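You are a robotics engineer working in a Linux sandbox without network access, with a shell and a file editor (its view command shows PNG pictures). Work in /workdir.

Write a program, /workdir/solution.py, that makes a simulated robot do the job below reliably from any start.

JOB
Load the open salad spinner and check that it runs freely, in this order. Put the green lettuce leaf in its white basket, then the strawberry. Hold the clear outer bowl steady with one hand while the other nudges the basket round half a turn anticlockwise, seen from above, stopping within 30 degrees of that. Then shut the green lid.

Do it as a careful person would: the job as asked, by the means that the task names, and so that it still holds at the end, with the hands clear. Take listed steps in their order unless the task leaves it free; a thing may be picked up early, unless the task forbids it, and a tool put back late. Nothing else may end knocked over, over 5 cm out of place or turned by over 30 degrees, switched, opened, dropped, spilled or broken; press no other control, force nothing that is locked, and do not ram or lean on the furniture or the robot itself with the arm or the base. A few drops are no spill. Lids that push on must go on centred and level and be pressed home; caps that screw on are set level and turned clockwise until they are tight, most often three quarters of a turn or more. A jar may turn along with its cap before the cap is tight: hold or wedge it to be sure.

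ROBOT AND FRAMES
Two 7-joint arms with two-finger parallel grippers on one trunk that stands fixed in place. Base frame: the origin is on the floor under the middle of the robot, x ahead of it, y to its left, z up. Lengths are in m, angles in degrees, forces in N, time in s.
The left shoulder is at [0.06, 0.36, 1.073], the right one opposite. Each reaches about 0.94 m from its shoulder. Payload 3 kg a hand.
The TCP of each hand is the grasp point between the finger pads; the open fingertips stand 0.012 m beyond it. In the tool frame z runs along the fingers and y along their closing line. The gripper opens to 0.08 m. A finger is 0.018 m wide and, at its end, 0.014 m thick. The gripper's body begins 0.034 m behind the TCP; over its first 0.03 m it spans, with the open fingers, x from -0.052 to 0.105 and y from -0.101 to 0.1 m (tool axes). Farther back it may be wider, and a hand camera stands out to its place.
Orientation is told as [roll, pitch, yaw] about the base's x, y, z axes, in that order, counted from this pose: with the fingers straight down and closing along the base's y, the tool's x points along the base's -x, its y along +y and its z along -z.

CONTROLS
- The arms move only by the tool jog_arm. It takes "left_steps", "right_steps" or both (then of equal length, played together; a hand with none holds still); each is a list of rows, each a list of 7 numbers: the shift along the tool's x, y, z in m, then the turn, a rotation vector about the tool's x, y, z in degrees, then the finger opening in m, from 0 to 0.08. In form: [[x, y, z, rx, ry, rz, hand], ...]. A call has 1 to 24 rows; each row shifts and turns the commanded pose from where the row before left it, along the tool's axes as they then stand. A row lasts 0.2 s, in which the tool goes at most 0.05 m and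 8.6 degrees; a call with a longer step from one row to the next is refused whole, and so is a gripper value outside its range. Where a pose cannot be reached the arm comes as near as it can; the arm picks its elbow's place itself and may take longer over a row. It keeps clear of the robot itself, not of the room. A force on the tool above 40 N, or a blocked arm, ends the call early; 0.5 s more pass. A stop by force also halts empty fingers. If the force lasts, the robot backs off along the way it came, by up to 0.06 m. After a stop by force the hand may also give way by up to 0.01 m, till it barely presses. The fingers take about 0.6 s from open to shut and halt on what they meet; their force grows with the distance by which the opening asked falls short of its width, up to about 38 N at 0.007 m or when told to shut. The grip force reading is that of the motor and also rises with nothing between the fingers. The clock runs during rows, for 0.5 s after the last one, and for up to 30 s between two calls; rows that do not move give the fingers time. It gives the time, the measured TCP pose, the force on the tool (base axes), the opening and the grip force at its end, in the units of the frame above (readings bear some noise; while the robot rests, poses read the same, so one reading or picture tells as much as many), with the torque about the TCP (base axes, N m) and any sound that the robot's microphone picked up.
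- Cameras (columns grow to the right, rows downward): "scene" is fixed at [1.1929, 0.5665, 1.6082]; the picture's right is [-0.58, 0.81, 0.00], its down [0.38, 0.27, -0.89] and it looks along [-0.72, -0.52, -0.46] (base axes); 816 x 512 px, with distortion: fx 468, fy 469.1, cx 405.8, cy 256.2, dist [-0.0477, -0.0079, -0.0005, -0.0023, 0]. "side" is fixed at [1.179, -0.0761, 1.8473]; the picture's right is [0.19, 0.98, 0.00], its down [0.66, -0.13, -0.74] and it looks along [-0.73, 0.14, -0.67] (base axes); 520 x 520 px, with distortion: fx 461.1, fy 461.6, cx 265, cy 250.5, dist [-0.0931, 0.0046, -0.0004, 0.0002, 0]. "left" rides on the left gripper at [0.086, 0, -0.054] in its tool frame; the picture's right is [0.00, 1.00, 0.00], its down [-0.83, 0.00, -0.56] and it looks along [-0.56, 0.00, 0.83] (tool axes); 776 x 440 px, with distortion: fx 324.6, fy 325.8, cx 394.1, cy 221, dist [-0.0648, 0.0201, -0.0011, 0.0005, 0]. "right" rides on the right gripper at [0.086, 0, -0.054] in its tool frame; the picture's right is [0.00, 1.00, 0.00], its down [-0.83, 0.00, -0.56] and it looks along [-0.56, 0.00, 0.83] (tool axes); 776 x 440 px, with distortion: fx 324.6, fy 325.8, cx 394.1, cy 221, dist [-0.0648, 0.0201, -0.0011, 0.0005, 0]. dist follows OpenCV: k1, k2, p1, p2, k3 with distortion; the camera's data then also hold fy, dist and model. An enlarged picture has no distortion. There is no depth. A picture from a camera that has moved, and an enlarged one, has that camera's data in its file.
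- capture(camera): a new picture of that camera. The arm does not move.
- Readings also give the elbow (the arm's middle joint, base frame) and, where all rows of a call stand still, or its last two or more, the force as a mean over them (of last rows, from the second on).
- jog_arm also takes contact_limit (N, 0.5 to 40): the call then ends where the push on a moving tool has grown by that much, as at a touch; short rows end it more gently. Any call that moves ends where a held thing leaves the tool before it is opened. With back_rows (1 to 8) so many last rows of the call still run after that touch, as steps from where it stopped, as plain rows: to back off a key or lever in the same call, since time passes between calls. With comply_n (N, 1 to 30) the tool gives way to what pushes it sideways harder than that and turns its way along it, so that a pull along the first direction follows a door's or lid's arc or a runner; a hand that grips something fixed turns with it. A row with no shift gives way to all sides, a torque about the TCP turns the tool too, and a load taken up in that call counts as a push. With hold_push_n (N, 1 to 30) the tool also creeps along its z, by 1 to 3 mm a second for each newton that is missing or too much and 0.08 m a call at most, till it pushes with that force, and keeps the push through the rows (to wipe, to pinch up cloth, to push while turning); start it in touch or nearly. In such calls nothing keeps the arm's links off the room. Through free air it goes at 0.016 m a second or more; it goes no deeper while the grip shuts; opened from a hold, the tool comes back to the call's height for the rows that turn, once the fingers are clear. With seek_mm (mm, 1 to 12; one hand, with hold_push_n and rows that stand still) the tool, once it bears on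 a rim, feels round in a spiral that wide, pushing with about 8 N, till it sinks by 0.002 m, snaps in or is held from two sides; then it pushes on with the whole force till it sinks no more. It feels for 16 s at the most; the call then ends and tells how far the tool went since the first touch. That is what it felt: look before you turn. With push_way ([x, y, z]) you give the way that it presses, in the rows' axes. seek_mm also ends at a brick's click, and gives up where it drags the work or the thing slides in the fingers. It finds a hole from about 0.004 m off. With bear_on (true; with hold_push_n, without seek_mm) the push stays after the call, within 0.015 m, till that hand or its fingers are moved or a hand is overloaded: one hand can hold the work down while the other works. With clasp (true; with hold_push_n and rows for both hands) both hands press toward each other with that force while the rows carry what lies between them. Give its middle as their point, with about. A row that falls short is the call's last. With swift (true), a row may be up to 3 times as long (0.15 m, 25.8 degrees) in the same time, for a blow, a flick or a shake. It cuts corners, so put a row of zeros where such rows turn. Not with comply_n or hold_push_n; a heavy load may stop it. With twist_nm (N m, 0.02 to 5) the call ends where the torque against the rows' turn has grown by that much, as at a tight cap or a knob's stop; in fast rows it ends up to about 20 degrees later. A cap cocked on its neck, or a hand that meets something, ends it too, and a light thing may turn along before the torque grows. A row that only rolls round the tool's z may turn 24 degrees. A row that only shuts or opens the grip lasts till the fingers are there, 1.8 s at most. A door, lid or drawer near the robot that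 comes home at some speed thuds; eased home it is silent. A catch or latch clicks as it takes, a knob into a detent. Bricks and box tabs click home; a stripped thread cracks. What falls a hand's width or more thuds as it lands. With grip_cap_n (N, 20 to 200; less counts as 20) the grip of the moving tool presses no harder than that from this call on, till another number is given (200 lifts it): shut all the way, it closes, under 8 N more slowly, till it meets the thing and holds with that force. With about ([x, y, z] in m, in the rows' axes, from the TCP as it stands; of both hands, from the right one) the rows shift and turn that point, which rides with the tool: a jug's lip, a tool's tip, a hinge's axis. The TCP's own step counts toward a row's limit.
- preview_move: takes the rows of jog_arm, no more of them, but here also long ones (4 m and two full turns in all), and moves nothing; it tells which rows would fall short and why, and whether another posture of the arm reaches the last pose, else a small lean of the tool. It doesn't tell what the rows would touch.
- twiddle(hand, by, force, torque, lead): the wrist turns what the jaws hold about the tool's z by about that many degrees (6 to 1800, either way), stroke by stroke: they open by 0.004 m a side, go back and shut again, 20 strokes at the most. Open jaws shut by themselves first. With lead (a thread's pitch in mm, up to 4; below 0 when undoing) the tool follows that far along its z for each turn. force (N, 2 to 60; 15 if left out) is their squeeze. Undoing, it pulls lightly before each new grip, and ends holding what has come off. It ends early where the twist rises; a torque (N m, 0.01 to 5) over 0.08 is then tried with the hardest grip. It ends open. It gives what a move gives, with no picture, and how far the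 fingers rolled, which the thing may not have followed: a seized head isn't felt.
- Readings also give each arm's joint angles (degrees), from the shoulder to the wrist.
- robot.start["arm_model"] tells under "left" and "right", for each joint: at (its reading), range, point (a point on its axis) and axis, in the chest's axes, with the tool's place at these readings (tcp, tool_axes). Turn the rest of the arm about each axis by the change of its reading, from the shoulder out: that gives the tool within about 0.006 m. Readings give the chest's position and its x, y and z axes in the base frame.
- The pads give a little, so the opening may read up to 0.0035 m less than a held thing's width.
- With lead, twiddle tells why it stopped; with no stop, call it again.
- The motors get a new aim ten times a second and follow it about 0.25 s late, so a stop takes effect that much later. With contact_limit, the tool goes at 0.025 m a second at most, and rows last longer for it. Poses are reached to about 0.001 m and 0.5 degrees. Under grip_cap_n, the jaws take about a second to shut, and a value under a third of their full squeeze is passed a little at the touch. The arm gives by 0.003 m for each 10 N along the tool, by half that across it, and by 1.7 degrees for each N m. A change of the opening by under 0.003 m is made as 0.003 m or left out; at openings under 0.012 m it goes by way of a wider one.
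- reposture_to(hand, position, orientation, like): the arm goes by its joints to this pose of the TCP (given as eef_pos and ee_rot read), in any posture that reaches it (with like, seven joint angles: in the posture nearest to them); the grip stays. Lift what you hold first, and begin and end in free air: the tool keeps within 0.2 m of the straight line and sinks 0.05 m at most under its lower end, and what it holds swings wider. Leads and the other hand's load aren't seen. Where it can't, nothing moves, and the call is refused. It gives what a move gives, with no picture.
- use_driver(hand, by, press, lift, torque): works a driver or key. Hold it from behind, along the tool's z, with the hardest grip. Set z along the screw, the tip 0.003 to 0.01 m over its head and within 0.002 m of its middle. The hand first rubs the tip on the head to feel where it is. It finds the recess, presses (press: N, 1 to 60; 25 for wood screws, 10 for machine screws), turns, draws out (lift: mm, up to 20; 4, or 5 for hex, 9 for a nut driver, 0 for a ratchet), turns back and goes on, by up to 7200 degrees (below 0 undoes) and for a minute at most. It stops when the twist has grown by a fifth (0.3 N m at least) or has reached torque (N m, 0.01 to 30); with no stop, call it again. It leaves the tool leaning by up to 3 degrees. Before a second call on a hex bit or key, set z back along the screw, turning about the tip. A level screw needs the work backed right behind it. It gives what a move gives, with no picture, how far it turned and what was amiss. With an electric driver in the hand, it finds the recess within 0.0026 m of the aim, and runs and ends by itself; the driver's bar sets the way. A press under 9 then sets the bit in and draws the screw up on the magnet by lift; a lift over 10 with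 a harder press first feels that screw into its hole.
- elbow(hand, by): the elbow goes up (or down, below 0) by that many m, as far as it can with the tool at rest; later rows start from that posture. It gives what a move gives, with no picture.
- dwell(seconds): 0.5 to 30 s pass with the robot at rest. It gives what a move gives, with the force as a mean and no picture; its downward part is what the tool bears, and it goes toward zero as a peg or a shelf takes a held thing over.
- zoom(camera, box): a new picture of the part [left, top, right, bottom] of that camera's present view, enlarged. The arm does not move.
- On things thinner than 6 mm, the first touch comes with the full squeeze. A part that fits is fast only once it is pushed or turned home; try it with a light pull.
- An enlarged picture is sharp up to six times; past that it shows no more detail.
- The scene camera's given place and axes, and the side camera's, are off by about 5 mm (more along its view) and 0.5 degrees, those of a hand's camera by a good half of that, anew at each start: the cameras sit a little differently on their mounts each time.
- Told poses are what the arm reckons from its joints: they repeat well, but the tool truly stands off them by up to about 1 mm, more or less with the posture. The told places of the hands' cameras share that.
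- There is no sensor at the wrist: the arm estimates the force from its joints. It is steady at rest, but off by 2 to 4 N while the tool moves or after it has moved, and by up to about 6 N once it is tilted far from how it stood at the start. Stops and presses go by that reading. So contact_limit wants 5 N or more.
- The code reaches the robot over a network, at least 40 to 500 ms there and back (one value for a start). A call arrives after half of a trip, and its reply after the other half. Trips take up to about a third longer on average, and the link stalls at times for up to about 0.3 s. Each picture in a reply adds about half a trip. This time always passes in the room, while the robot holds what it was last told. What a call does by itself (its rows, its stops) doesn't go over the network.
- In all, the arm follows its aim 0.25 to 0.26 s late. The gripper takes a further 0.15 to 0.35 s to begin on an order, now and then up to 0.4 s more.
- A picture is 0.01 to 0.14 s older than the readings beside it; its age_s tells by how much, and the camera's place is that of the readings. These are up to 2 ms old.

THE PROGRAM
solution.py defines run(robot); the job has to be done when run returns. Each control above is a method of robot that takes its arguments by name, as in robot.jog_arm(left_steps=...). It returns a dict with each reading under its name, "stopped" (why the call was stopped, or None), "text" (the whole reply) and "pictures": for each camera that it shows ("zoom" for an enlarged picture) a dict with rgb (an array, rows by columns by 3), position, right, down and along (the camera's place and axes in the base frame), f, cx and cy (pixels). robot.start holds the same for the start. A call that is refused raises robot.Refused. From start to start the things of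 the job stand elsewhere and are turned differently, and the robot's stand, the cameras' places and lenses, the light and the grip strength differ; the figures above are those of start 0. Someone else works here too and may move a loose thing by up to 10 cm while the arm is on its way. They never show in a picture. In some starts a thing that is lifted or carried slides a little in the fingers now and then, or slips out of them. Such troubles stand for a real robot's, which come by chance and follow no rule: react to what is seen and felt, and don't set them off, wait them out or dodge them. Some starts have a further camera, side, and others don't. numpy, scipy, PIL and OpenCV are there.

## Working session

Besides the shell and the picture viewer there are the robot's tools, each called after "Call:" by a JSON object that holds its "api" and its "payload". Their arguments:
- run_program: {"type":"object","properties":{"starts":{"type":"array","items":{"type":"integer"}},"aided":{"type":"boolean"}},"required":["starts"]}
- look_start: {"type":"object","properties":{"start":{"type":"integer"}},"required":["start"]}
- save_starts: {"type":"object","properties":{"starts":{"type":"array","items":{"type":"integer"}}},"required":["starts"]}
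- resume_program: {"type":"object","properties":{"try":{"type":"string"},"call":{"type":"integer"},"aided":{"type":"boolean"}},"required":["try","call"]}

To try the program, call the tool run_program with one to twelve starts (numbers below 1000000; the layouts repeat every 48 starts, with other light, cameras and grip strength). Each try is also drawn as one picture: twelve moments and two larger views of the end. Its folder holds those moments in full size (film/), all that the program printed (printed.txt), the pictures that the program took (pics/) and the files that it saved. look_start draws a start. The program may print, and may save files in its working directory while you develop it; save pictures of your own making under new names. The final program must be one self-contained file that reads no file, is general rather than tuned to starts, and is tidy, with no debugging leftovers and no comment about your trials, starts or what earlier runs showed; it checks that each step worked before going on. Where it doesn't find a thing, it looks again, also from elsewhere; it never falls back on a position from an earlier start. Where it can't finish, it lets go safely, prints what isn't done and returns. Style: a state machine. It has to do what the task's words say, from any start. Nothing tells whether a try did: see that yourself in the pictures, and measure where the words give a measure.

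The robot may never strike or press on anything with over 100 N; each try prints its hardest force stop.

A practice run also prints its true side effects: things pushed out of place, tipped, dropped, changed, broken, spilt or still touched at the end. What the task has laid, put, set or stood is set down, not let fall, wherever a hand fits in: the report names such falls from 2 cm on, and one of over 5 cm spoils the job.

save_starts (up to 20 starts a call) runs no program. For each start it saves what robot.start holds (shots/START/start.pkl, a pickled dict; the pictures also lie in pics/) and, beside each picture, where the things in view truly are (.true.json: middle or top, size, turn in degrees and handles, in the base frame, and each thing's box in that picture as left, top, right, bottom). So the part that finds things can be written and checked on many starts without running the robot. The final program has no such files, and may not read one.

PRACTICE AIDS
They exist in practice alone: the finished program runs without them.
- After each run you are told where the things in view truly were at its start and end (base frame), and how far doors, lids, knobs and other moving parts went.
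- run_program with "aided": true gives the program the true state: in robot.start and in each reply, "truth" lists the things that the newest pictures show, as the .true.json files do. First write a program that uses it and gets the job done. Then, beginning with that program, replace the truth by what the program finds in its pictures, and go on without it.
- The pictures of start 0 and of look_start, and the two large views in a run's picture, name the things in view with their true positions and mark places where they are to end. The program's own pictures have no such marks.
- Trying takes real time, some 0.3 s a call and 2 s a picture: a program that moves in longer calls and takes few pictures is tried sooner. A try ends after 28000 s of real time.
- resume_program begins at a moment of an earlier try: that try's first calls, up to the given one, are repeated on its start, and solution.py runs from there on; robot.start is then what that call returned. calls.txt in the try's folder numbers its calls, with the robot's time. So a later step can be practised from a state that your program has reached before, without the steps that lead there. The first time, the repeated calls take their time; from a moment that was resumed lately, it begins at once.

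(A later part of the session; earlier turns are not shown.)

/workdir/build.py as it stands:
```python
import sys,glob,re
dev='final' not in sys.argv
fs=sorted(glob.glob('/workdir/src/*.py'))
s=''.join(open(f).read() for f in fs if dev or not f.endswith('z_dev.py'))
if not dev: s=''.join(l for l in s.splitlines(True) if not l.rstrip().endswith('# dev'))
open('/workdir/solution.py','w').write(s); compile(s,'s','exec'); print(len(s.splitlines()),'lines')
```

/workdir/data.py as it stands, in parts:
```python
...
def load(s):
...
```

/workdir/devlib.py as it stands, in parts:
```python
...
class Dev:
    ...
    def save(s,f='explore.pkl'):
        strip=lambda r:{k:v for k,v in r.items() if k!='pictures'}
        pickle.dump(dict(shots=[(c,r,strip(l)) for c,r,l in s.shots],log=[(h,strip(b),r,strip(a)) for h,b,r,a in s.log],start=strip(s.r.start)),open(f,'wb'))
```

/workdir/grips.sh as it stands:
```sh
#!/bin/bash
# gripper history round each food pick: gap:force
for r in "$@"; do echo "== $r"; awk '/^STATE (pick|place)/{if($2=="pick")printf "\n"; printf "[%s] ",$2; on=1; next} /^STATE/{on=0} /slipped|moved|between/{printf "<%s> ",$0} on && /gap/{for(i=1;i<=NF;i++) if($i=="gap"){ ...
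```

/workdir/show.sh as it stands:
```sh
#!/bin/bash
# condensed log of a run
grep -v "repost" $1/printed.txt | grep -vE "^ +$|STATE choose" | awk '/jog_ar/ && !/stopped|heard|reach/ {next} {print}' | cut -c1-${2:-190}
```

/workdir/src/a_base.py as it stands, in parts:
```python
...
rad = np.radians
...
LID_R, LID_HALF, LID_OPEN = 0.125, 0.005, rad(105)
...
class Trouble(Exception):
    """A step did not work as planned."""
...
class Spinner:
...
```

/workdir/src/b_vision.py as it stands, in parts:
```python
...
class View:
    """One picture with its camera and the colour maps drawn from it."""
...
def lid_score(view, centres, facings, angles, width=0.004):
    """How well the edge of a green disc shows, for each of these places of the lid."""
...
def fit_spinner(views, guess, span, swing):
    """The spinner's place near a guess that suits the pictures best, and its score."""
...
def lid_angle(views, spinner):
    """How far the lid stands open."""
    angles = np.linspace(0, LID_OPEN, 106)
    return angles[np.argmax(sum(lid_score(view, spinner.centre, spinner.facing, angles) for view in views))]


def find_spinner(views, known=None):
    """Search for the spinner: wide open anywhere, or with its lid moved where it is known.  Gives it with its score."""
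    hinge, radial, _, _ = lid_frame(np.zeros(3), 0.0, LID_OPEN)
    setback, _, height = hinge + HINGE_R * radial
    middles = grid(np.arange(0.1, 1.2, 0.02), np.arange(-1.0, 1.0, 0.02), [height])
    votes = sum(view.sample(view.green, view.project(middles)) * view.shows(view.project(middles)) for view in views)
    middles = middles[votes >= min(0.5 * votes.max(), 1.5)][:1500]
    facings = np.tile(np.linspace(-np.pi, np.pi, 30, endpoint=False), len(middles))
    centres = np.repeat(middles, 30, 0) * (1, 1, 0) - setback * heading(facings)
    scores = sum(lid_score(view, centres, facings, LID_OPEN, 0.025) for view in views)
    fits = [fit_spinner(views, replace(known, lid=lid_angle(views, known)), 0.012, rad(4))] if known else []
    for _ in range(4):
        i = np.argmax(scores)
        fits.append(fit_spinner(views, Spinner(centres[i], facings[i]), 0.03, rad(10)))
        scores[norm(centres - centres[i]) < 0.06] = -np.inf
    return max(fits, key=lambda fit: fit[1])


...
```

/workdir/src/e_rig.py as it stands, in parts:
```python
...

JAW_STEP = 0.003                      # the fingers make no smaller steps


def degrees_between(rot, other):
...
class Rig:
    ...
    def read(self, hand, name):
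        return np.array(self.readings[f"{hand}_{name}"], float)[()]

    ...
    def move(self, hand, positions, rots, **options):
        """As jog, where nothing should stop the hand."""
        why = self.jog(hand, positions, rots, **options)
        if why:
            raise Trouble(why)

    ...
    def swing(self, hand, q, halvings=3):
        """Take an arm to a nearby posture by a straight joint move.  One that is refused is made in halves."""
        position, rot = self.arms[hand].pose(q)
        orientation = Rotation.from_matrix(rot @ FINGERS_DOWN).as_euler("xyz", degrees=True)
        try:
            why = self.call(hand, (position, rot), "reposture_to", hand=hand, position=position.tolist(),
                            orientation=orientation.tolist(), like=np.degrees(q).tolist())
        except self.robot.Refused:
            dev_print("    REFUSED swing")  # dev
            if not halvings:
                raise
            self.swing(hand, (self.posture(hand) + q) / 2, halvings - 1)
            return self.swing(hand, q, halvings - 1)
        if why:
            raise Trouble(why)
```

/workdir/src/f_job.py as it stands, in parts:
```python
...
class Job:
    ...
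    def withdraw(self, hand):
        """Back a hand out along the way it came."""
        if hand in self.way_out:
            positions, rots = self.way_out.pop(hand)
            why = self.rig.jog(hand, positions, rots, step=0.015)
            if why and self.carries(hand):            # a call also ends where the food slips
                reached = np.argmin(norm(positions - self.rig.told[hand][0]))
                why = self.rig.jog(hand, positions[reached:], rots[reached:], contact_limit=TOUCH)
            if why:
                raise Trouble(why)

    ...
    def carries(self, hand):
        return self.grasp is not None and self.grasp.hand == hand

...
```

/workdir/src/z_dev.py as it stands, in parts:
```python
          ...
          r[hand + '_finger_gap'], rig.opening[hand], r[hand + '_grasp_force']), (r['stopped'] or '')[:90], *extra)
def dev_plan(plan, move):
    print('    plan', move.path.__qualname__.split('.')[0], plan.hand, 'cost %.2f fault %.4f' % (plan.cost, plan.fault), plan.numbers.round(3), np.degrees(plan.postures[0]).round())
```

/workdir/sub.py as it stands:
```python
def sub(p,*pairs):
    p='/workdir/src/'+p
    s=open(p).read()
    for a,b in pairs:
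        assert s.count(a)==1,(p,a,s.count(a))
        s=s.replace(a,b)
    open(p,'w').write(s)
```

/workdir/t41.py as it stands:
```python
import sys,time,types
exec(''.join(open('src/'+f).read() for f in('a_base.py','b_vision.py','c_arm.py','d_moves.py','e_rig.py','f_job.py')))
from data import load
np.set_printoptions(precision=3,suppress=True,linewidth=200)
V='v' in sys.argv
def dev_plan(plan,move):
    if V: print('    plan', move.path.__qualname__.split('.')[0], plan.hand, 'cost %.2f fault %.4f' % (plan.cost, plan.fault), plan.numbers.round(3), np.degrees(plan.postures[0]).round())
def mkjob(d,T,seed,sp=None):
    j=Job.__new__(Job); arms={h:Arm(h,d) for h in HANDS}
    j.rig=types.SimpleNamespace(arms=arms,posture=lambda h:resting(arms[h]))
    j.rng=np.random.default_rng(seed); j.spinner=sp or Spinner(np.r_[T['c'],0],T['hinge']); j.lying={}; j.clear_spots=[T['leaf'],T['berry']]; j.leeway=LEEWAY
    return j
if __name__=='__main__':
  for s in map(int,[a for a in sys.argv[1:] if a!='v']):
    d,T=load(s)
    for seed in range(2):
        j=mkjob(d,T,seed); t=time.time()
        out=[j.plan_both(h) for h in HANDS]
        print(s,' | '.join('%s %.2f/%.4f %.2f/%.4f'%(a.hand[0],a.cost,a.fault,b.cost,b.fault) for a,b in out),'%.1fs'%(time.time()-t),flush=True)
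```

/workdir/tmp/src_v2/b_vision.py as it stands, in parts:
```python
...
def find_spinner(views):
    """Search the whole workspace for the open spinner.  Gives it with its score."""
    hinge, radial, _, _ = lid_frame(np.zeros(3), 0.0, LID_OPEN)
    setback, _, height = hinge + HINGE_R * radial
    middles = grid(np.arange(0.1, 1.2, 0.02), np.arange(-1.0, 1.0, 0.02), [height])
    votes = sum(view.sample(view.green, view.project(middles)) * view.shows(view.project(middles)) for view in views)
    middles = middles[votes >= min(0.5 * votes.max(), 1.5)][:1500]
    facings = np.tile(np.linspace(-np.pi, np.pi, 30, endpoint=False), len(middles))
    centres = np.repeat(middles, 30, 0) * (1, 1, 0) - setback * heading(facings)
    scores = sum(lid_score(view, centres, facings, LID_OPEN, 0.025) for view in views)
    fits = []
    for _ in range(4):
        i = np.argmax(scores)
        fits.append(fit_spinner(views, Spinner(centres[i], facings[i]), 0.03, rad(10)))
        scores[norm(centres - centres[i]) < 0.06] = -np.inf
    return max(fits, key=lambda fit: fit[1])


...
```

```bash
cd /workdir; ./grips.sh runs/051_start30 runs/051_start78 | cut -c1-900; for s in 30 78; do echo == $s; ./show.sh runs/051_start$s 200 | grep -vE "forces|spinner|score" | awk '/STATE inspect/{n++} n<1' ; done
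```

```text
== runs/051_start30

[pick] 42.0:0.3 47.0:0.0 44.2:0.1 41.2:0.8 46.2:0.1 43.4:0.1 40.3:0.2 45.4:0.1 42.3:0.0 39.5:0.2 44.5:0.1 41.4:0.0 38.6:0.1 43.7:0.1 40.6:0.0 37.8:0.1 42.6:0.0 39.8:0.1 36.7:0.0 41.7:0.0 38.6:0.1 35.8:0.4 40.9:0.0 37.8:0.1 35.0:0.3 39.8:0.0 37.0:0.1 33.9:0.4 38.9:0.0 36.1:0.1 33.0:0.2 38.1:0.1 35.0:0.1 32.2:0.1 37.0:0.1 34.2:0.1 31.1:0.1 36.1:0.0 33.3:0.1 30.2:0.2 <pick: the lettuce leaf is not between the fingers> 
[pick] 41.4:0.4 46.5:0.1 43.4:0.1 41.2:1.5 41.2:1.2 [place] r40.9:1.2 r40.9:1.4 r40.9:1.5 r40.9:1.6 40.9:1.1 
[pick] 29.4:1.2 34.4:0.1 31.4:0.1 29.1:1.5 29.1:1.3 [place] r29.1:0.9 r29.1:1.5 29.1:0.9 40.9:0.1 40.9:0.0 
== runs/051_start78

[pick] 
[pick] <pick: the lettuce leaf has slipped out> 
[pick] 41.8:0.8 46.8:0.1 43.7:0.1 41.2:1.0 46.2:0.1 43.1:0.0 40.9:1.9 40.9:1.0 [place] r40.9:1.2 r40.6:0.9 r40.6:1.6 r40.6:1.2 40.6:0.9 
[pick] 29.1:0.7 34.1:0.1 31.3:0.0 28.8:1.2 33.8:0.1 30.7:0.0 28.5:1.3 28.5:2.0 [place] r28.5:1.7 r28.5:1.8 28.2:1.0 40.3:0.1 40.3:0.1 
== 30
STATE survey 0.0
    food lettuce leaf [ 0.7914 -0.3424] -88 w 1.83 eyes 3 ERR [1.4 9.6] -4
    food strawberry [0.6631 0.2917] 0 w 3.49 eyes 4 ERR [2.1 3.7] -68
STATE pick 0.0
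    plan grasping right cost 30.39 fault 0.0013 [-0.841  0.933  0.    -0.004 -0.028 -0.018  0.016] [ -84.   88.   81.  118.  -78.   29. -199.]
    plan placing right cost 1.83 fault 0.0006 [ 1.256  0.133 -0.272 -0.007  0.002  0.961] [-31.  16.  62. 103. -34.  68. -31.]
    plan grasping left cost 11.56 fault 0.1293 [ 0.401 -0.905  0.    -0.004 -0.019 -0.032  0.006] [ 32.  80.  40.  25. -15.  32. -32.]
    food lettuce leaf [ 0.7947 -0.3608] -82 w 0.82 eyes 1 ERR [ 4.7 -8.8] 2
    plan grasping right cost 41.03 fault 0.0004 [-0.939  0.835  0.    -0.006 -0.019 -0.013  0.019] [ -82.   87.   84.  114.  -74.   37. -200.]
    food lettuce leaf [ 0.7939 -0.3606] -82 w 0.83 eyes 1 ERR [ 3.9 -8.6] 2
    plan grasping right cost 40.06 fault 0.0003 [-0.933  0.839  0.    -0.006 -0.021 -0.016  0.019] [ -82.   89.   85.  115.  -76.   38. -200.]
    food lettuce leaf [ 0.7917 -0.3613] -82 w 0.83 eyes 1 ERR [ 1.7 -9.3] 2
pick: the lettuce leaf is not between the fingers
STATE recover 214.0
        truth leaf ([0.813, -0.324, 0.904], 153.0, 0)
STATE survey 218.0
    food lettuce leaf [ 0.8108 -0.3313] 63 w 2.64 eyes 3 ERR [-2.2 -7.3] 0
    food strawberry [0.6604 0.2874] 0 w 3.38 eyes 3 ERR [-0.6 -0.6] -68
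STATE pick 218.0
    plan grasping right cost 11.26 fault 0.0005 [ 2.778  0.924  0.    -0.002 -0.031  0.002  0.025] [ -79.   89.   81.  111.  -76.   29. -200.]
    plan placing right cost 2.23 fault 0.0005 [ 1.924  0.313 -0.29   0.001  0.002  0.964] [-43.  26.  81. 107. -53.  65. -57.]
    plan grasping left cost 39.67 fault 0.1311 [-2.21  -1.02   0.     0.002 -0.05   0.007  0.009] [ 29.  80.  41.  26.  -8.  27. -40.]
    food lettuce leaf [ 0.8109 -0.3311] 63 w 0.83 eyes 1 ERR [-2.1 -7.1] 0
    plan grasping right cost 11.13 fault 0.0002 [ 2.781  0.919  0.    -0.001 -0.033  0.001  0.025] [ -79.   90.   81.  111.  -77.   31. -200.]
    food lettuce leaf [ 0.8096 -0.3321] 63 w 0.83 eyes 1 ERR [-3.4 -8.1] 0
STATE place 315.6
        truth leaf ([0.657, -0.115, 1.097], 44.0, 35)
    plan placing right cost 1.85 fault 0.0005 [ 1.924  0.313 -0.29   0.001  0.002  0.964] [-43.  27.  81. 106. -54.  66. -57.]
        truth leaf ([0.659, -0.117, 0.949], 44.0, 35)
== 78
STATE survey 0.0
    food strawberry [0.6619 0.2919] 0 w 3.51 eyes 4 ERR [0.9 3.9] -68
STATE seek 0.0
    plan looking left cost 0.67 fault 0.0000 [-1.783  0.071  1.456  0.354] [ 32.  23.   2.  77.  28.  67. 109.]
    contents ['0.00', '0.00'] turned 0 true 0.0
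    plan looking left cost 2.17 fault 0.0000 [ 1.653  0.465 -3.207  0.5  ] [  38.   48.    3.   35.   -8.   52. -134.]
    food lettuce leaf [ 0.7928 -0.3619] -83 w 0.75 eyes 1 ERR [ 2.8 -9.9] 1
STATE pick 18.4
    plan grasping right cost 17.30 fault 0.0064 [ 0.577  0.228  0.     0.008  0.016 -0.048  0.019] [-47.  82.  99.  67. -73. 106.  74.]
    plan grasping left cost 7.95 fault 0.1480 [ 0.187 -0.869  0.     0.001  0.052 -0.012  0.005] [ 32.  81.  31.  25.   5.  37. -50.]
pick: the lettuce leaf is out of reach
STATE recover 18.4
STATE survey 18.4
    food lettuce leaf [ 0.7935 -0.3615] -83 w 2.91 eyes 3 ERR [ 3.5 -9.5] 1
    food strawberry [0.6637 0.2925] 0 w 2.21 eyes 2 ERR [2.7 4.5] -68
STATE pick 18.4
    plan grasping right cost 11.86 fault 0.0006 [ 0.414  0.249  0.     0.005  0.005 -0.015  0.013] [-40.  78.  93.  55. -67. 102.  78.]
    plan placing right cost 1.37 fault 0.0003 [ 0.625  0.178 -0.366 -0.007  0.     0.958] [-15.  19.  48.  94. -36.  84.   2.]
    plan grasping left cost 14.21 fault 0.1375 [ 3.336  1.222  0.    -0.007 -0.05   0.044  0.024] [ 15.  86.  65.  54.  -4.   7. 111.]
    food lettuce leaf [ 0.7931 -0.3648] -83 w 0.84 eyes 1 ERR [  3.1 -12.8] 1
    plan grasping right cost 11.14 fault 0.0002 [ 0.414  0.249  0.     0.005  0.005 -0.015  0.013] [-40.  75.  87.  56. -62. 100.  77.]
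    food lettuce leaf [ 0.793  -0.3653] -83 w 0.82 eyes 1 ERR [  3.  -13.3] 1
pick: the lettuce leaf has slipped out
STATE recover 70.5
STATE survey 70.5
    food lettuce leaf [ 0.7931 -0.3646] -83 w 2.25 eyes 3 ERR [  3.1 -12.6] 1
    food strawberry [0.663  0.2891] 0 w 4.57 eyes 4 ERR [2.  1.1] -68
STATE pick 86.6
    plan grasping right cost 9.64 fault 0.0006 [ 0.338  0.252  0.     0.    -0.    -0.024  0.034] [-45.  77.  89.  64. -64.  96.  84.]
    plan placing right cost 1.33 fault 0.0001 [ 0.389  0.179 -0.365 -0.008  0.001  0.957] [-16.  23.  51.  90. -35.  91.  15.]
    plan grasping left cost 9.96 fault 0.1492 [ 0.247 -0.947  0.    -0.002  0.054  0.006  0.015] [ 27.  80.  39.  34.  -1.  26. -49.]
    food lettuce leaf [ 0.7932 -0.3647] -83 w 0.83 eyes 1 ERR [  3.2 -12.7] 1
    plan grasping right cost 9.23 fault 0.0009 [ 0.338  0.252  0.     0.    -0.    -0.024  0.034] [-45.  74.  84.  65. -58.  94.  83.]
    food lettuce leaf [ 0.7928 -0.3654] -83 w 0.81 eyes 1 ERR [  2.8 -13.4] 1
STATE place 229.8
        truth leaf ([0.619, -0.17, 1.1], -85.0, 26)
    plan placing right cost 0.99 fault 0.0006 [ 0.389  0.179 -0.365 -0.008  0.001  0.957] [-16.  22.  50.  91. -35.  91.  15.]
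        truth leaf ([0.616, -0.169, 0.945], -85.0, 26)
```

```bash
cd /workdir; for s in 28 76; do echo == $s; ./show.sh runs/051_start$s 200 | grep -B4 -E "^[a-z_]+: " ; ./show.sh runs/051_start$s 200 | awk '/STATE hold/{n=1} /STATE shut/{n=0} n' | tail -16; done
```

```text
== 28
    food strawberry [0.835  0.4703] 65 w 0.94 eyes 1 ERR [ 0.  -1.7] -10
    plan grasping left cost 1.12 fault 0.0000 [-0.225 -0.412 -0.095  0.    -0.002 -0.003  0.001] [-16.  29.  14.  92. -30.  43.  65.]
        truth strawberry ([0.805, 0.526, 0.914], 171.0, 0)
    food strawberry [0.805 0.524] 65 w 0.96 eyes 1 ERR [-0. -2.] -16
pick: the strawberry has been moved
--
    contents ['1.11', '0.70'] turned 186 true 185.1
STATE shut 326.7
    plan shutting left cost 1.23 fault 0.0000 [ 0.    -0.891 -0.053 -0.002 -0.057 -0.007] [  57.   34.   21.   79. -110.  128.  -77.]
    plan shutting right cost 1.75 fault 0.0003 [ 0.    -0.532  1.882 -0.217 -0.257 -0.002] [  23.   -2.    7.   79.   -1.  106. -196.]
shut: the left arm took another posture
    plan nudging right cost 5.42 fault 0.0202 [-2.051 -2.305 -0.278 -0.227] [ 56.  28. -36.  80.  21.  97. -74.]
    plan nudging left cost 3.96 fault 0.0005 [1.511 2.318 0.221 0.376] [ -13.   77.  106.   48.  -69.  126. -111.]
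    ring score 0.50
    spinner [0.6438 0.029 ] -135.5 ERR [-2.2 -1. ] 0.3
    plan holding right cost 2.88 fault 0.0005 [ 5.611  0.912 -0.501] [  15.   29.   48.   85.  -44.   98. -200.]
STATE nudge 247.9
    plan nudging left cost 3.72 fault 0.0001 [1.511 2.318 0.221 0.376] [ -15.   75.  101.   50.  -63.  124. -111.]
       265.3 left jog_ar at [0.68   0.1241 1.0284] off [-0.  -0.1  6.1] F [-0.5 -2.2  1.3] gap 0.0000/0.0000 20.2 N stopped in row 11 (left hand): the force on the tool changed by as much as was asked
STATE inspect 323.1
    plan looking right cost 0.61 fault 0.0000 [-0.293  0.073  2.751  0.42 ] [   8.   22.   45.   75.  -44.   81. -104.]
        truth leaf ([0.63, 0.068, 0.92], -88.0, 0) | strawberry ([0.666, 0.022, 0.93], -1.0, 44) | spinner ([0.638, 0.026, 0.964], 135.0, 0) | basket 185.1
    ring score 0.65
    spinner [0.6434 0.0324] -135.5 ERR [-0.6  1.4] -0.2
    lid score 0.35
    spinner [0.6434 0.0324] -134.9 ERR [-0.6  1.4] 0.4
    contents ['1.11', '0.70'] turned 186 true 185.1
== 76
    food lettuce leaf [ 0.6245 -0.4492] -11 w 0.84 eyes 1 ERR [15.5 -2.2] -2
    plan grasping right cost 0.44 fault 0.0000 [-0.027 -0.169  0.     0.     0.     0.005  0.008] [ -4.   1.  -4. 129.  -1.  40.   5.]
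        truth leaf ([0.55, -0.476, 0.904], -109.0, 0)
    food lettuce leaf [ 0.5638 -0.4834] -25 w 0.20 eyes 1 ERR [13.8 -7.4] -6
pick: the lettuce leaf has been moved
--
    food lettuce leaf [ 0.5649 -0.4812] -22 w 0.81 eyes 1 ERR [14.9 -5.2] -3
        forces 0.8 1.2 1.1 1.3 1.1
        forces 2.1 2.5 1.9 1.8 2.4
STATE place 86.2
place: stopped (right hand): the held thing left the tool; the commanded pose is now the measured one
--
    spinner [0.6448 0.032 ] -136.1 ERR [-1.2  2. ] -0.2
    food strawberry [0.8344 0.4757] 0 w 3.90 eyes 4 ERR [-0.6  3.7] -75
STATE place 98.9
    plan placing right cost 1.64 fault 0.0004 [ 0.962  0.104 -0.34   0.003  0.001  0.958] [-100.  -68.   88.   68.   52.   90.  -47.]
place: the right arm took another posture
    plan nudging right cost 4.96 fault 0.0084 [-2.302 -0.3   -0.262  0.015] [  62.   22.  -34.   87.   10.   89. -169.]
    plan nudging left cost 4.31 fault 0.0002 [1.528 2.294 0.216 0.403] [ -13.   76.  104.   46.  -67.  126. -112.]
    ring score 0.51
    spinner [0.6447 0.0281] -136.9 ERR [-1.3 -1.9] -1.0
    plan holding right cost 2.88 fault 0.0005 [ 5.664  0.59  -0.504] [  19.   29.   43.   83.  -42.   98. -200.]
STATE nudge 283.4
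    plan nudging left cost 4.13 fault 0.0002 [1.528 2.294 0.216 0.403] [ -13.   73.   99.   47.  -61.  124. -113.]
       301.4 left jog_ar at [0.6797 0.123  1.0283] off [ 0.3 -0.7  5.8] F [-2.3  0.4 -0.6] gap 0.0000/0.0000 9.2 N stopped in row 12 (left hand): the force on the tool changed by as much as was asked;
STATE inspect 355.1
    plan looking right cost 0.61 fault 0.0000 [-0.254  0.077  2.754  0.42 ] [  14.   21.   36.   75.  -41.   79. -106.]
        truth leaf ([0.619, 0.064, 0.92], 153.0, 0) | strawberry ([0.66, 0.052, 0.93], -85.0, 26) | spinner ([0.639, 0.025, 0.964], 134.0, 0) | basket 181.6
    ring score 0.73
    spinner [0.6433 0.0296] -136.9 ERR [-0.7 -0.4] -1.0
    lid score 0.31
    spinner [0.6433 0.0296] -136.4 ERR [-0.7 -0.4] -0.5
    contents ['1.16', '0.47'] turned 182 true 181.6
```

```bash
cd /workdir; grep -B14 "slipped out" runs/051_start78/printed.txt | cut -c1-220; grep -B12 "took another" runs/051_start76/printed.txt runs/051_start28/printed.txt -h | cut -c1-220
```

```text
        45.8 right repost at [ 0.4925 -0.5949  1.3567] off [ 0.4 -0.1 -0.6] F [-1.6  0.7 -0.2] gap 0.0800/0.0800 0.0 N 
        47.9 right repost at [ 0.6496 -0.5005  1.2574] off [-0.  -0.  -0.3] F [-0.5  0.1 -0.7] gap 0.0800/0.0800 0.0 N 
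        49.8 right repost at [ 0.7303 -0.467   1.2065] off [0.2 0.1 0.3] F [-2.  -1.  -0.7] gap 0.0800/0.0800 0.0 N 
        51.4 right repost at [ 0.7913 -0.3919  1.0096] off [-0.  -0.4 -0.3] F [-1.9 -1.8  0.2] gap 0.0800/0.0800 0.1 N 
    food lettuce leaf [ 0.7931 -0.3648] -83 w 0.84 eyes 1 ERR [  3.1 -12.8] 1
    plan grasping right cost 11.14 fault 0.0002 [ 0.414  0.249  0.     0.005  0.005 -0.015  0.013] [-40.  75.  87.  56. -62. 100.  77.]
        55.4 right jog_ar at [ 0.799  -0.3781  0.9488] off [ 0.2 -0.2 -0. ] F [-1.6 -0.1  1.7] gap 0.0800/0.0800 0.1 N 
    food lettuce leaf [ 0.793  -0.3653] -83 w 0.82 eyes 1 ERR [  3.  -13.3] 1
        58.0 right jog_ar at [ 0.7945 -0.3707  0.9155] off [ 0.1 -0.2  0.6] F [-2.  -1.6  3.1] gap 0.0797/0.0800 0.0 N 
        59.8 right jog_ar at [ 0.7944 -0.3705  0.9154] off [ 0.  -0.   0.5] F [-3.1  0.7  3.1] gap 0.0670/0.0672 0.2 N 
        61.2 right jog_ar at [ 0.7945 -0.3703  0.9154] off [0.1 0.2 0.5] F [-2.1 -0.5  3.7] gap 0.0639/0.0644 0.0 N 
        62.6 right jog_ar at [ 0.7945 -0.3703  0.9154] off [0.1 0.2 0.5] F [-2.4 -0.7  3.7] gap 0.0614/0.0613 1.2 N 
        forces 1.2 1.0 1.2 1.4 1.2
        70.5 right jog_ar at [ 0.7909 -0.395   1.0103] off [-0.  -0.2  0.5] F [-0.9 -1.2 -1.6] gap 0.0608/0.0613 0.1 N 
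pick: the lettuce leaf has slipped out
        94.0 right repost at [ 0.4804 -0.5946  1.269 ] off [0.9 1.3 0.2] F [-0.8 -2.2 -0.7] gap 0.0425/0.0423 2.0 N 
        95.6 right repost at [ 0.2388 -0.6134  1.4671] off [1.1 0.5 0.1] F [ 2.7 -1.4  1.6] gap 0.0425/0.0423 2.6 N 
        97.2 left repost at [0.3348 0.5026 1.4663] off [-0.3 -0.3 -0.4] F [-0.8  1.5 -1.5] gap 0.0799/0.0799 0.1 N 
        98.9 left repost at [0.3701 0.3595 1.4667] off [ 0.1 -0.4 -0.2] F [-0.2  1.4  1.7] gap 0.0799/0.0799 0.0 N 
        truth leaf ([0.231, -0.603, 1.455], -141.0, 16)
    spinner score 1.60
    spinner [0.6448 0.032 ] -136.1 ERR [-1.2  2. ] -0.2
    food strawberry [0.8344 0.4757] 0 w 3.90 eyes 4 ERR [-0.6  3.7] -75
STATE place 98.9
    plan placing right cost 1.64 fault 0.0004 [ 0.962  0.104 -0.34   0.003  0.001  0.958] [-100.  -68.   88.   68.   52.   90.  -47.]
       104.7 right repost at [ 0.4216 -0.4996  1.3851] off [ 1.8  0.9 -0.7] F [-3.3 -1.3  0.4] gap 0.0425/0.0423 2.2 N 
       106.6 right repost at [ 0.5776 -0.2191  1.3736] off [ 1.7  1.7 -0.8] F [-1.7 -2.8  0.5] gap 0.0425/0.0423 1.9 N 
place: the right arm took another posture
--
    lid score 0.35
    spinner [0.6434 0.0324] -134.9 ERR [-0.6  1.4] 0.4
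    contents ['1.11', '0.70'] turned 186 true 185.1
STATE shut 326.7
    plan shutting left cost 1.23 fault 0.0000 [ 0.    -0.891 -0.053 -0.002 -0.057 -0.007] [  57.   34.   21.   79. -110.  128.  -77.]
    plan shutting right cost 1.75 fault 0.0003 [ 0.    -0.532  1.882 -0.217 -0.257 -0.002] [  23.   -2.    7.   79.   -1.  106. -196.]
       334.1 right repost at [ 0.6459 -0.3126  1.3278] off [-0.5 -0.8 -0.1] F [ 3.5 -0.1  0. ] gap 0.0149/0.0150 0.0 N 
       336.6 right repost at [ 0.476  -0.5526  1.4071] off [ 1.   0.4 -0.2] F [ 2.7  0.2 -2.1] gap 0.0149/0.0150 0.0 N 
       339.1 right repost at [ 0.2378 -0.6142  1.4672] off [-0.  -0.5 -0.1] F [ 1.   0.1 -1.2] gap 0.0149/0.0150 0.0 N 
       342.0 left jog_ar at [0.2375 0.614  1.4674] off [-0.3 -0.   0.2] F [ 1.6  0.  -1. ] gap 0.0697/0.0700 0.0 N 
       344.4 left repost at [0.3971 0.5247 1.4432] off [ 0.3 -0.8 -0. ] F [-0.9 -0.7  1.5] gap 0.0697/0.0700 0.0 N 
       350.0 left repost at [0.4923 0.2909 1.4541] off [0.2 0.4 0.1] F [-1.4  2.   1. ] gap 0.0697/0.0700 0.0 N 
shut: the left arm took another posture
```

```bash
cd /workdir; grep -B6 -A16 "^place: stopped" runs/051_start76/printed.txt | cut -c1-240; ls runs/051_start76/pics | grep png | tr '\n' ' '
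```

```text
        77.5 right jog_ar at [ 0.5641 -0.4809  0.9129] off [ 0.3  0.2 -0.2] F [-0.7 -0.8  2.6] gap 0.0449/0.0453 0.0 N 
        78.8 right jog_ar at [ 0.5641 -0.4809  0.9129] off [ 0.3  0.2 -0.2] F [-0.8 -0.8  2.5] gap 0.0425/0.0423 2.1 N 
        forces 2.1 2.5 1.9 1.8 2.4
        86.2 right jog_ar at [ 0.5657 -0.4783  1.0231] off [-0.2  0.3 -0. ] F [-2.2 -0.6 -0.7] gap 0.0425/0.0423 2.0 N 
STATE place 86.2
        88.9 right repost at [ 0.5883 -0.4103  1.0232] off [-0.2  0.3  0.6] F [-0.5 -1.4 -0.1] gap 0.0425/0.0423 1.7 N stopped (right hand): the held thing left the tool; the commanded pose is now the measured
place: stopped (right hand): the held thing left the tool; the commanded pose is now the measured one
STATE recover 88.9
        truth leaf ([0.573, -0.409, 1.014], -86.0, 18)
STATE survey 88.9
    spinner score 0.83
    spinner [0.6482 0.0277] -136.3 ERR [ 2.2 -2.3] -0.4
        94.0 right repost at [ 0.4804 -0.5946  1.269 ] off [0.9 1.3 0.2] F [-0.8 -2.2 -0.7] gap 0.0425/0.0423 2.0 N 
        95.6 right repost at [ 0.2388 -0.6134  1.4671] off [1.1 0.5 0.1] F [ 2.7 -1.4  1.6] gap 0.0425/0.0423 2.6 N 
        97.2 left repost at [0.3348 0.5026 1.4663] off [-0.3 -0.3 -0.4] F [-0.8  1.5 -1.5] gap 0.0799/0.0799 0.1 N 
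        98.9 left repost at [0.3701 0.3595 1.4667] off [ 0.1 -0.4 -0.2] F [-0.2  1.4  1.7] gap 0.0799/0.0799 0.0 N 
        truth leaf ([0.231, -0.603, 1.455], -141.0, 16)
    spinner score 1.60
    spinner [0.6448 0.032 ] -136.1 ERR [-1.2  2. ] -0.2
    food strawberry [0.8344 0.4757] 0 w 3.90 eyes 4 ERR [-0.6  3.7] -75
STATE place 98.9
    plan placing right cost 1.64 fault 0.0004 [ 0.962  0.104 -0.34   0.003  0.001  0.958] [-100.  -68.   88.   68.   52.   90.  -47.]
       104.7 right repost at [ 0.4216 -0.4996  1.3851] off [ 1.8  0.9 -0.7] F [-3.3 -1.3  0.4] gap 0.0425/0.0423 2.2 N 
000_left.png 000_right.png 000_scene.png 000_side.png 008_right.png 010_right.png 014_scene.png 015_side.png 016_left.png 017_right.png 024_left.png 032_right.png 035_right.png 068_scene.png 069_side.png 070_left.png 071_right.png 077_left.png 081_scene.png 082_side.png 083_left.png 084_right.png 093_right.png 096_right.png 103_right.png 115_left.png 118_left.png 120_left.png 122_left.png 156_left.png 159_left.png 165_left.png 175_right.png 216_right.png 232_left.png 237_left.png 240_left.png 242_left.png 245_scene.png 246_side.png 247_left.png 248_right.png 251_left.png 
```

```bash
cd /workdir; cat devlib.py | head -40; cat > t48.py <<'E'
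exec(open('t41.py').read().split("if __name__")[0])
import json
from PIL import Image
def dev_print(*a): pass
def pic(run,n):
    j=json.load(open(f'runs/{run}/pics/{n}.json')); j['rgb']=np.array(Image.open(f'runs/{run}/pics/{n}.png').convert('RGB')); return j
run='051_start76'
print(json.load(open(f'runs/{run}/pics/068_scene.json')).keys())
views=[View(pic(run,n),fixed=n.endswith(('scene','side'))) for n in('068_scene','069_side','070_left','071_right')]
known=Spinner(np.array([0.646,0.03,0]),rad(-136))
angles = np.linspace(0, LID_OPEN, 22)
for v in views: print(lid_score(v,known.centre,known.facing,angles).round(2))
print(find_spinner(views,known))
ims=[Image.open(f'runs/{run}/pics/{n}.png') for n in('068_scene','069_side')]
c=Image.new('RGB',(sum(i.size[0] for i in ims),520)); x=0
for i in ims: c.paste(i,(x,0)); x+=i.size[0]
c.save('/workdir/tmp/v.png')
E
python t48.py; grep -m3 "spinner " runs/051_start76/printed.txt | cut -c1-200;  ./show.sh runs/051_start76 | grep -m8 "  spinner"
```

```text
import numpy as np, pickle
from scipy.spatial.transform import Rotation as Rot
R0=np.diag([-1.,1,-1])
def ori(rpy): return Rot.from_euler('xyz',rpy,degrees=True).as_matrix()@R0
def rot(axis,deg): a=np.array(axis,float); return Rot.from_rotvec(a/np.linalg.norm(a)*np.radians(deg)).as_matrix()
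class Dev:
    def __init__(s,robot):
        s.r=robot; s.last=robot.start; s.shots=[]; s.log=[]; s.g={h:robot.start[h+'_finger_gap'] for h in('left','right')}
    def pose(s,h): return np.array(s.last[h+'_eef_pos']),ori(s.last[h+'_ee_rot'])
    def show(s,h,tag=''):
        r=s.last; print(tag,h,'t',r['time_s'],r[h+'_eef_pos'],r[h+'_ee_rot'],'F',r[h+'_wrist_force'],'gap',r[h+'_finger_gap'],r[h+'_grasp_force'],r['stopped'] or '', *[l for l in r['text'].split('\n') if 'sound' in l or 'hear' in l])
    def path(s,h,poses,g=None,step=0.04,astep=8,tag='',quiet=False,**kw):
        if g is not None: s.g[h]=g
        p0,Ra=s.pose(h); rows=[]
        for p,R in poses:
            p=np.array(p,float); rv=Rot.from_matrix(Ra.T@R).as_rotvec()
            n=int(max(np.linalg.norm(p-p0)/step,np.degrees(np.linalg.norm(rv))/astep))+1
            for i in range(n):
                Ri=Ra@Rot.from_rotvec(rv*i/n).as_matrix()
                rows.append([float(x) for x in [*(Ri.T@(p-p0)/n),*np.degrees(rv/n),s.g[h]]])
            p0,Ra=p,R
        for i in range(0,len(rows),24):
            b=s.last; s.last=s.r.jog_arm(**{h+'_steps':rows[i:i+24]},**kw); s.log.append((h,b,rows[i:i+24],s.last))
            if s.last['stopped']: break
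        if not quiet: s.show(h,tag)
        return s.last
    def go(s,h,p,R=None,g=None,**kw):
        return s.path(h,[(p,s.pose(h)[1] if R is None else R)],g,**kw)
    def grip(s,h,g,**kw):
        s.g[h]=g; s.last=s.r.jog_arm(**{h+'_steps':[[0,0,0,0,0,0,g]]*4},**kw); s.show(h,'grip %.4f'%g)
    def dwell(s,h,t=0.5): s.last=s.r.dwell(seconds=t); s.show(h,'dwell')
    def cap(s,c):
        r=s.r.capture(camera=c); s.shots.append((c,r,s.last)); return r
    def zoom(s,c,b):
        r=s.r.zoom(camera=c,box=b); s.shots.append(('zoom',r,s.last)); return r
    def truth(s,c='scene',names=None):
        r=s.cap(c); th={t['name']+('T' if 'top' in t else ''):t for t in r['truth']}
        print('   truth',{k.replace('salad spinner','sp'):(t.get('now') if 'now' in t else (t.get('centre'),t.get('yaw'),t.get('tilt'))) for k,t in th.items() if 'top' not in t and('salad' in k or 'leaf' in k or 'straw' in k)})
        return th
    def save(s,f='explore.pkl'):
dict_keys(['position', 'right', 'down', 'along', 'f', 'cx', 'cy', 'fy', 'dist', 'model', 'age_s'])
[-0.07 -0.07 -0.05 -0.03 -0.    0.02  0.04  0.05  0.04  0.03  0.06  0.04  0.04  0.01 -0.02 -0.03 -0.01  0.02  0.06  0.18  0.25  0.11]
[ 0.05  0.04  0.04  0.03  0.02  0.   -0.02 -0.04 -0.06 -0.08 -0.07 -0.04 -0.04 -0.02  0.01  0.05  0.08  0.14  0.28  0.42  0.55  0.61]
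[0. 0. 0. 0. 0. 0. 0. 0. 0. 0. 0. 0. 0. 0. 0. 0. 0. 0. 0. 0. 0. 0.]
[0. 0. 0. 0. 0. 0. 0. 0. 0. 0. 0. 0. 0. 0. 0. 0. 0. 0. 0. 0. 0. 0.]
(Spinner(centre=array([ 0.649,  0.028, -0.   ]), facing=np.float64(-2.369531813501236), lid=np.float64(1.7802358370342162)), np.float32(0.9715315))
        truth leaf ([0.609, -0.447, 0.904], -99.0, 0) | strawberry ([0.835, 0.472, 0.914], 165.0, 0) | spinner ([0.641, 0.025, 0.964], 134.0, 0) | basket -0.0 | lid 105.0
    spinner score 3.00
    spinner [0.6448 0.032 ] -136.1 ERR [-1.2  2. ] -0.2
    spinner score 3.00
    spinner [0.6448 0.032 ] -136.1 ERR [-1.2  2. ] -0.2
    spinner score 0.81
    spinner [0.6482 0.0277] -136.7 ERR [ 2.2 -2.3] -0.8
    spinner score 1.58
    spinner [0.6448 0.032 ] -136.1 ERR [-1.2  2. ] -0.2
    spinner score 0.83
    spinner [0.6482 0.0277] -136.3 ERR [ 2.2 -2.3] -0.4
```

```bash
cd /workdir; python - <<'E'
from sub import sub
sub('z_dev.py',("""def dev_plan(""","""    if control == 'reposture_to' and np.abs(np.array(arguments['like']) - rig.read(hand, 'joint angles')).max() > 8:
        print('    POSTURE asked', np.round(arguments['like']), 'got', rig.read(hand, 'joint angles').round())
def dev_plan("""))
sub('b_vision.py',("""    fits = [fit_spinner(views, replace(known, lid=lid_angle(views, known)), 0.012, rad(4))] if known else []
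""","""    fits = []
    for lid, doubt in ((known.lid, 0.0), (lid_angle(views, known), 0.1)) if known else ():
        spinner, score = fit_spinner(views, replace(known, lid=lid), 0.012, rad(4))
        fits.append((spinner, score - doubt))
"""))
sub('e_rig.py',("""JAW_STEP = 0.003                      # the fingers make no smaller steps
""","""JAW_STEP = 0.003                      # the fingers make no smaller steps
SLIP = "held thing left"              # in the reason for a stop; it also comes where a light grip only slackens
"""),
("""            return self.swing(hand, q, halvings - 1)
        if why:
            raise Trouble(why)
""","""            return self.swing(hand, q, halvings - 1)
        if why and SLIP in why and halvings:
            self.swing(hand, q, halvings - 1)
        elif why:
            raise Trouble(why)
"""))
sub('f_job.py',("""            if why and self.carries(hand):            # a call also ends where the food slips
""","""            if why and SLIP in why:
"""))
E
grep -h "held thing left" runs/04[2-7]_start*/printed.txt runs/051*/printed.txt | awk '{print $3}' | sort | uniq -c;  grep -h -A3 -E "repost.*held thing left" runs/04[2-7]_start*/printed.txt runs/051*/printed.txt | cut -c1-170
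```

```text
      2 (right
     17 jog_ar
      2 repost
        73.6 right repost at [ 0.6461 -0.1425  1.0338] off [  2.5 -43.7 -27.5] F [0.  0.6 0.5] gap 0.0418/0.0420 0.1 N stopped (right hand): the held thing left the tool;
place: stopped (right hand): the held thing left the tool; the commanded pose is now the measured one
STATE recover 73.6
        truth leaf ([0.657, -0.138, 0.904], 46.0, 0)
--
        88.9 right repost at [ 0.5883 -0.4103  1.0232] off [-0.2  0.3  0.6] F [-0.5 -1.4 -0.1] gap 0.0425/0.0423 1.7 N stopped (right hand): the held thing left the tool;
place: stopped (right hand): the held thing left the tool; the commanded pose is now the measured one
STATE recover 88.9
        truth leaf ([0.573, -0.409, 1.014], -86.0, 18)
```

```bash
cd /workdir; python - <<'E'
from sub import sub
sub('e_rig.py',('''"""Take an arm to a nearby posture by a straight joint move.  One that is refused is made in halves."""''',
'''"""Take an arm to a nearby posture by a straight joint move: in halves if refused, and on after a slip."""'''),
)
s=open('src/e_rig.py').read().replace('halvings','retries'); open('src/e_rig.py','w').write(s)
E
python build.py final; awk 'length>120' solution.py; grep -c dev solution.py; cp solution.py tmp/final_052.py
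```

```text
1528 lines
0
```

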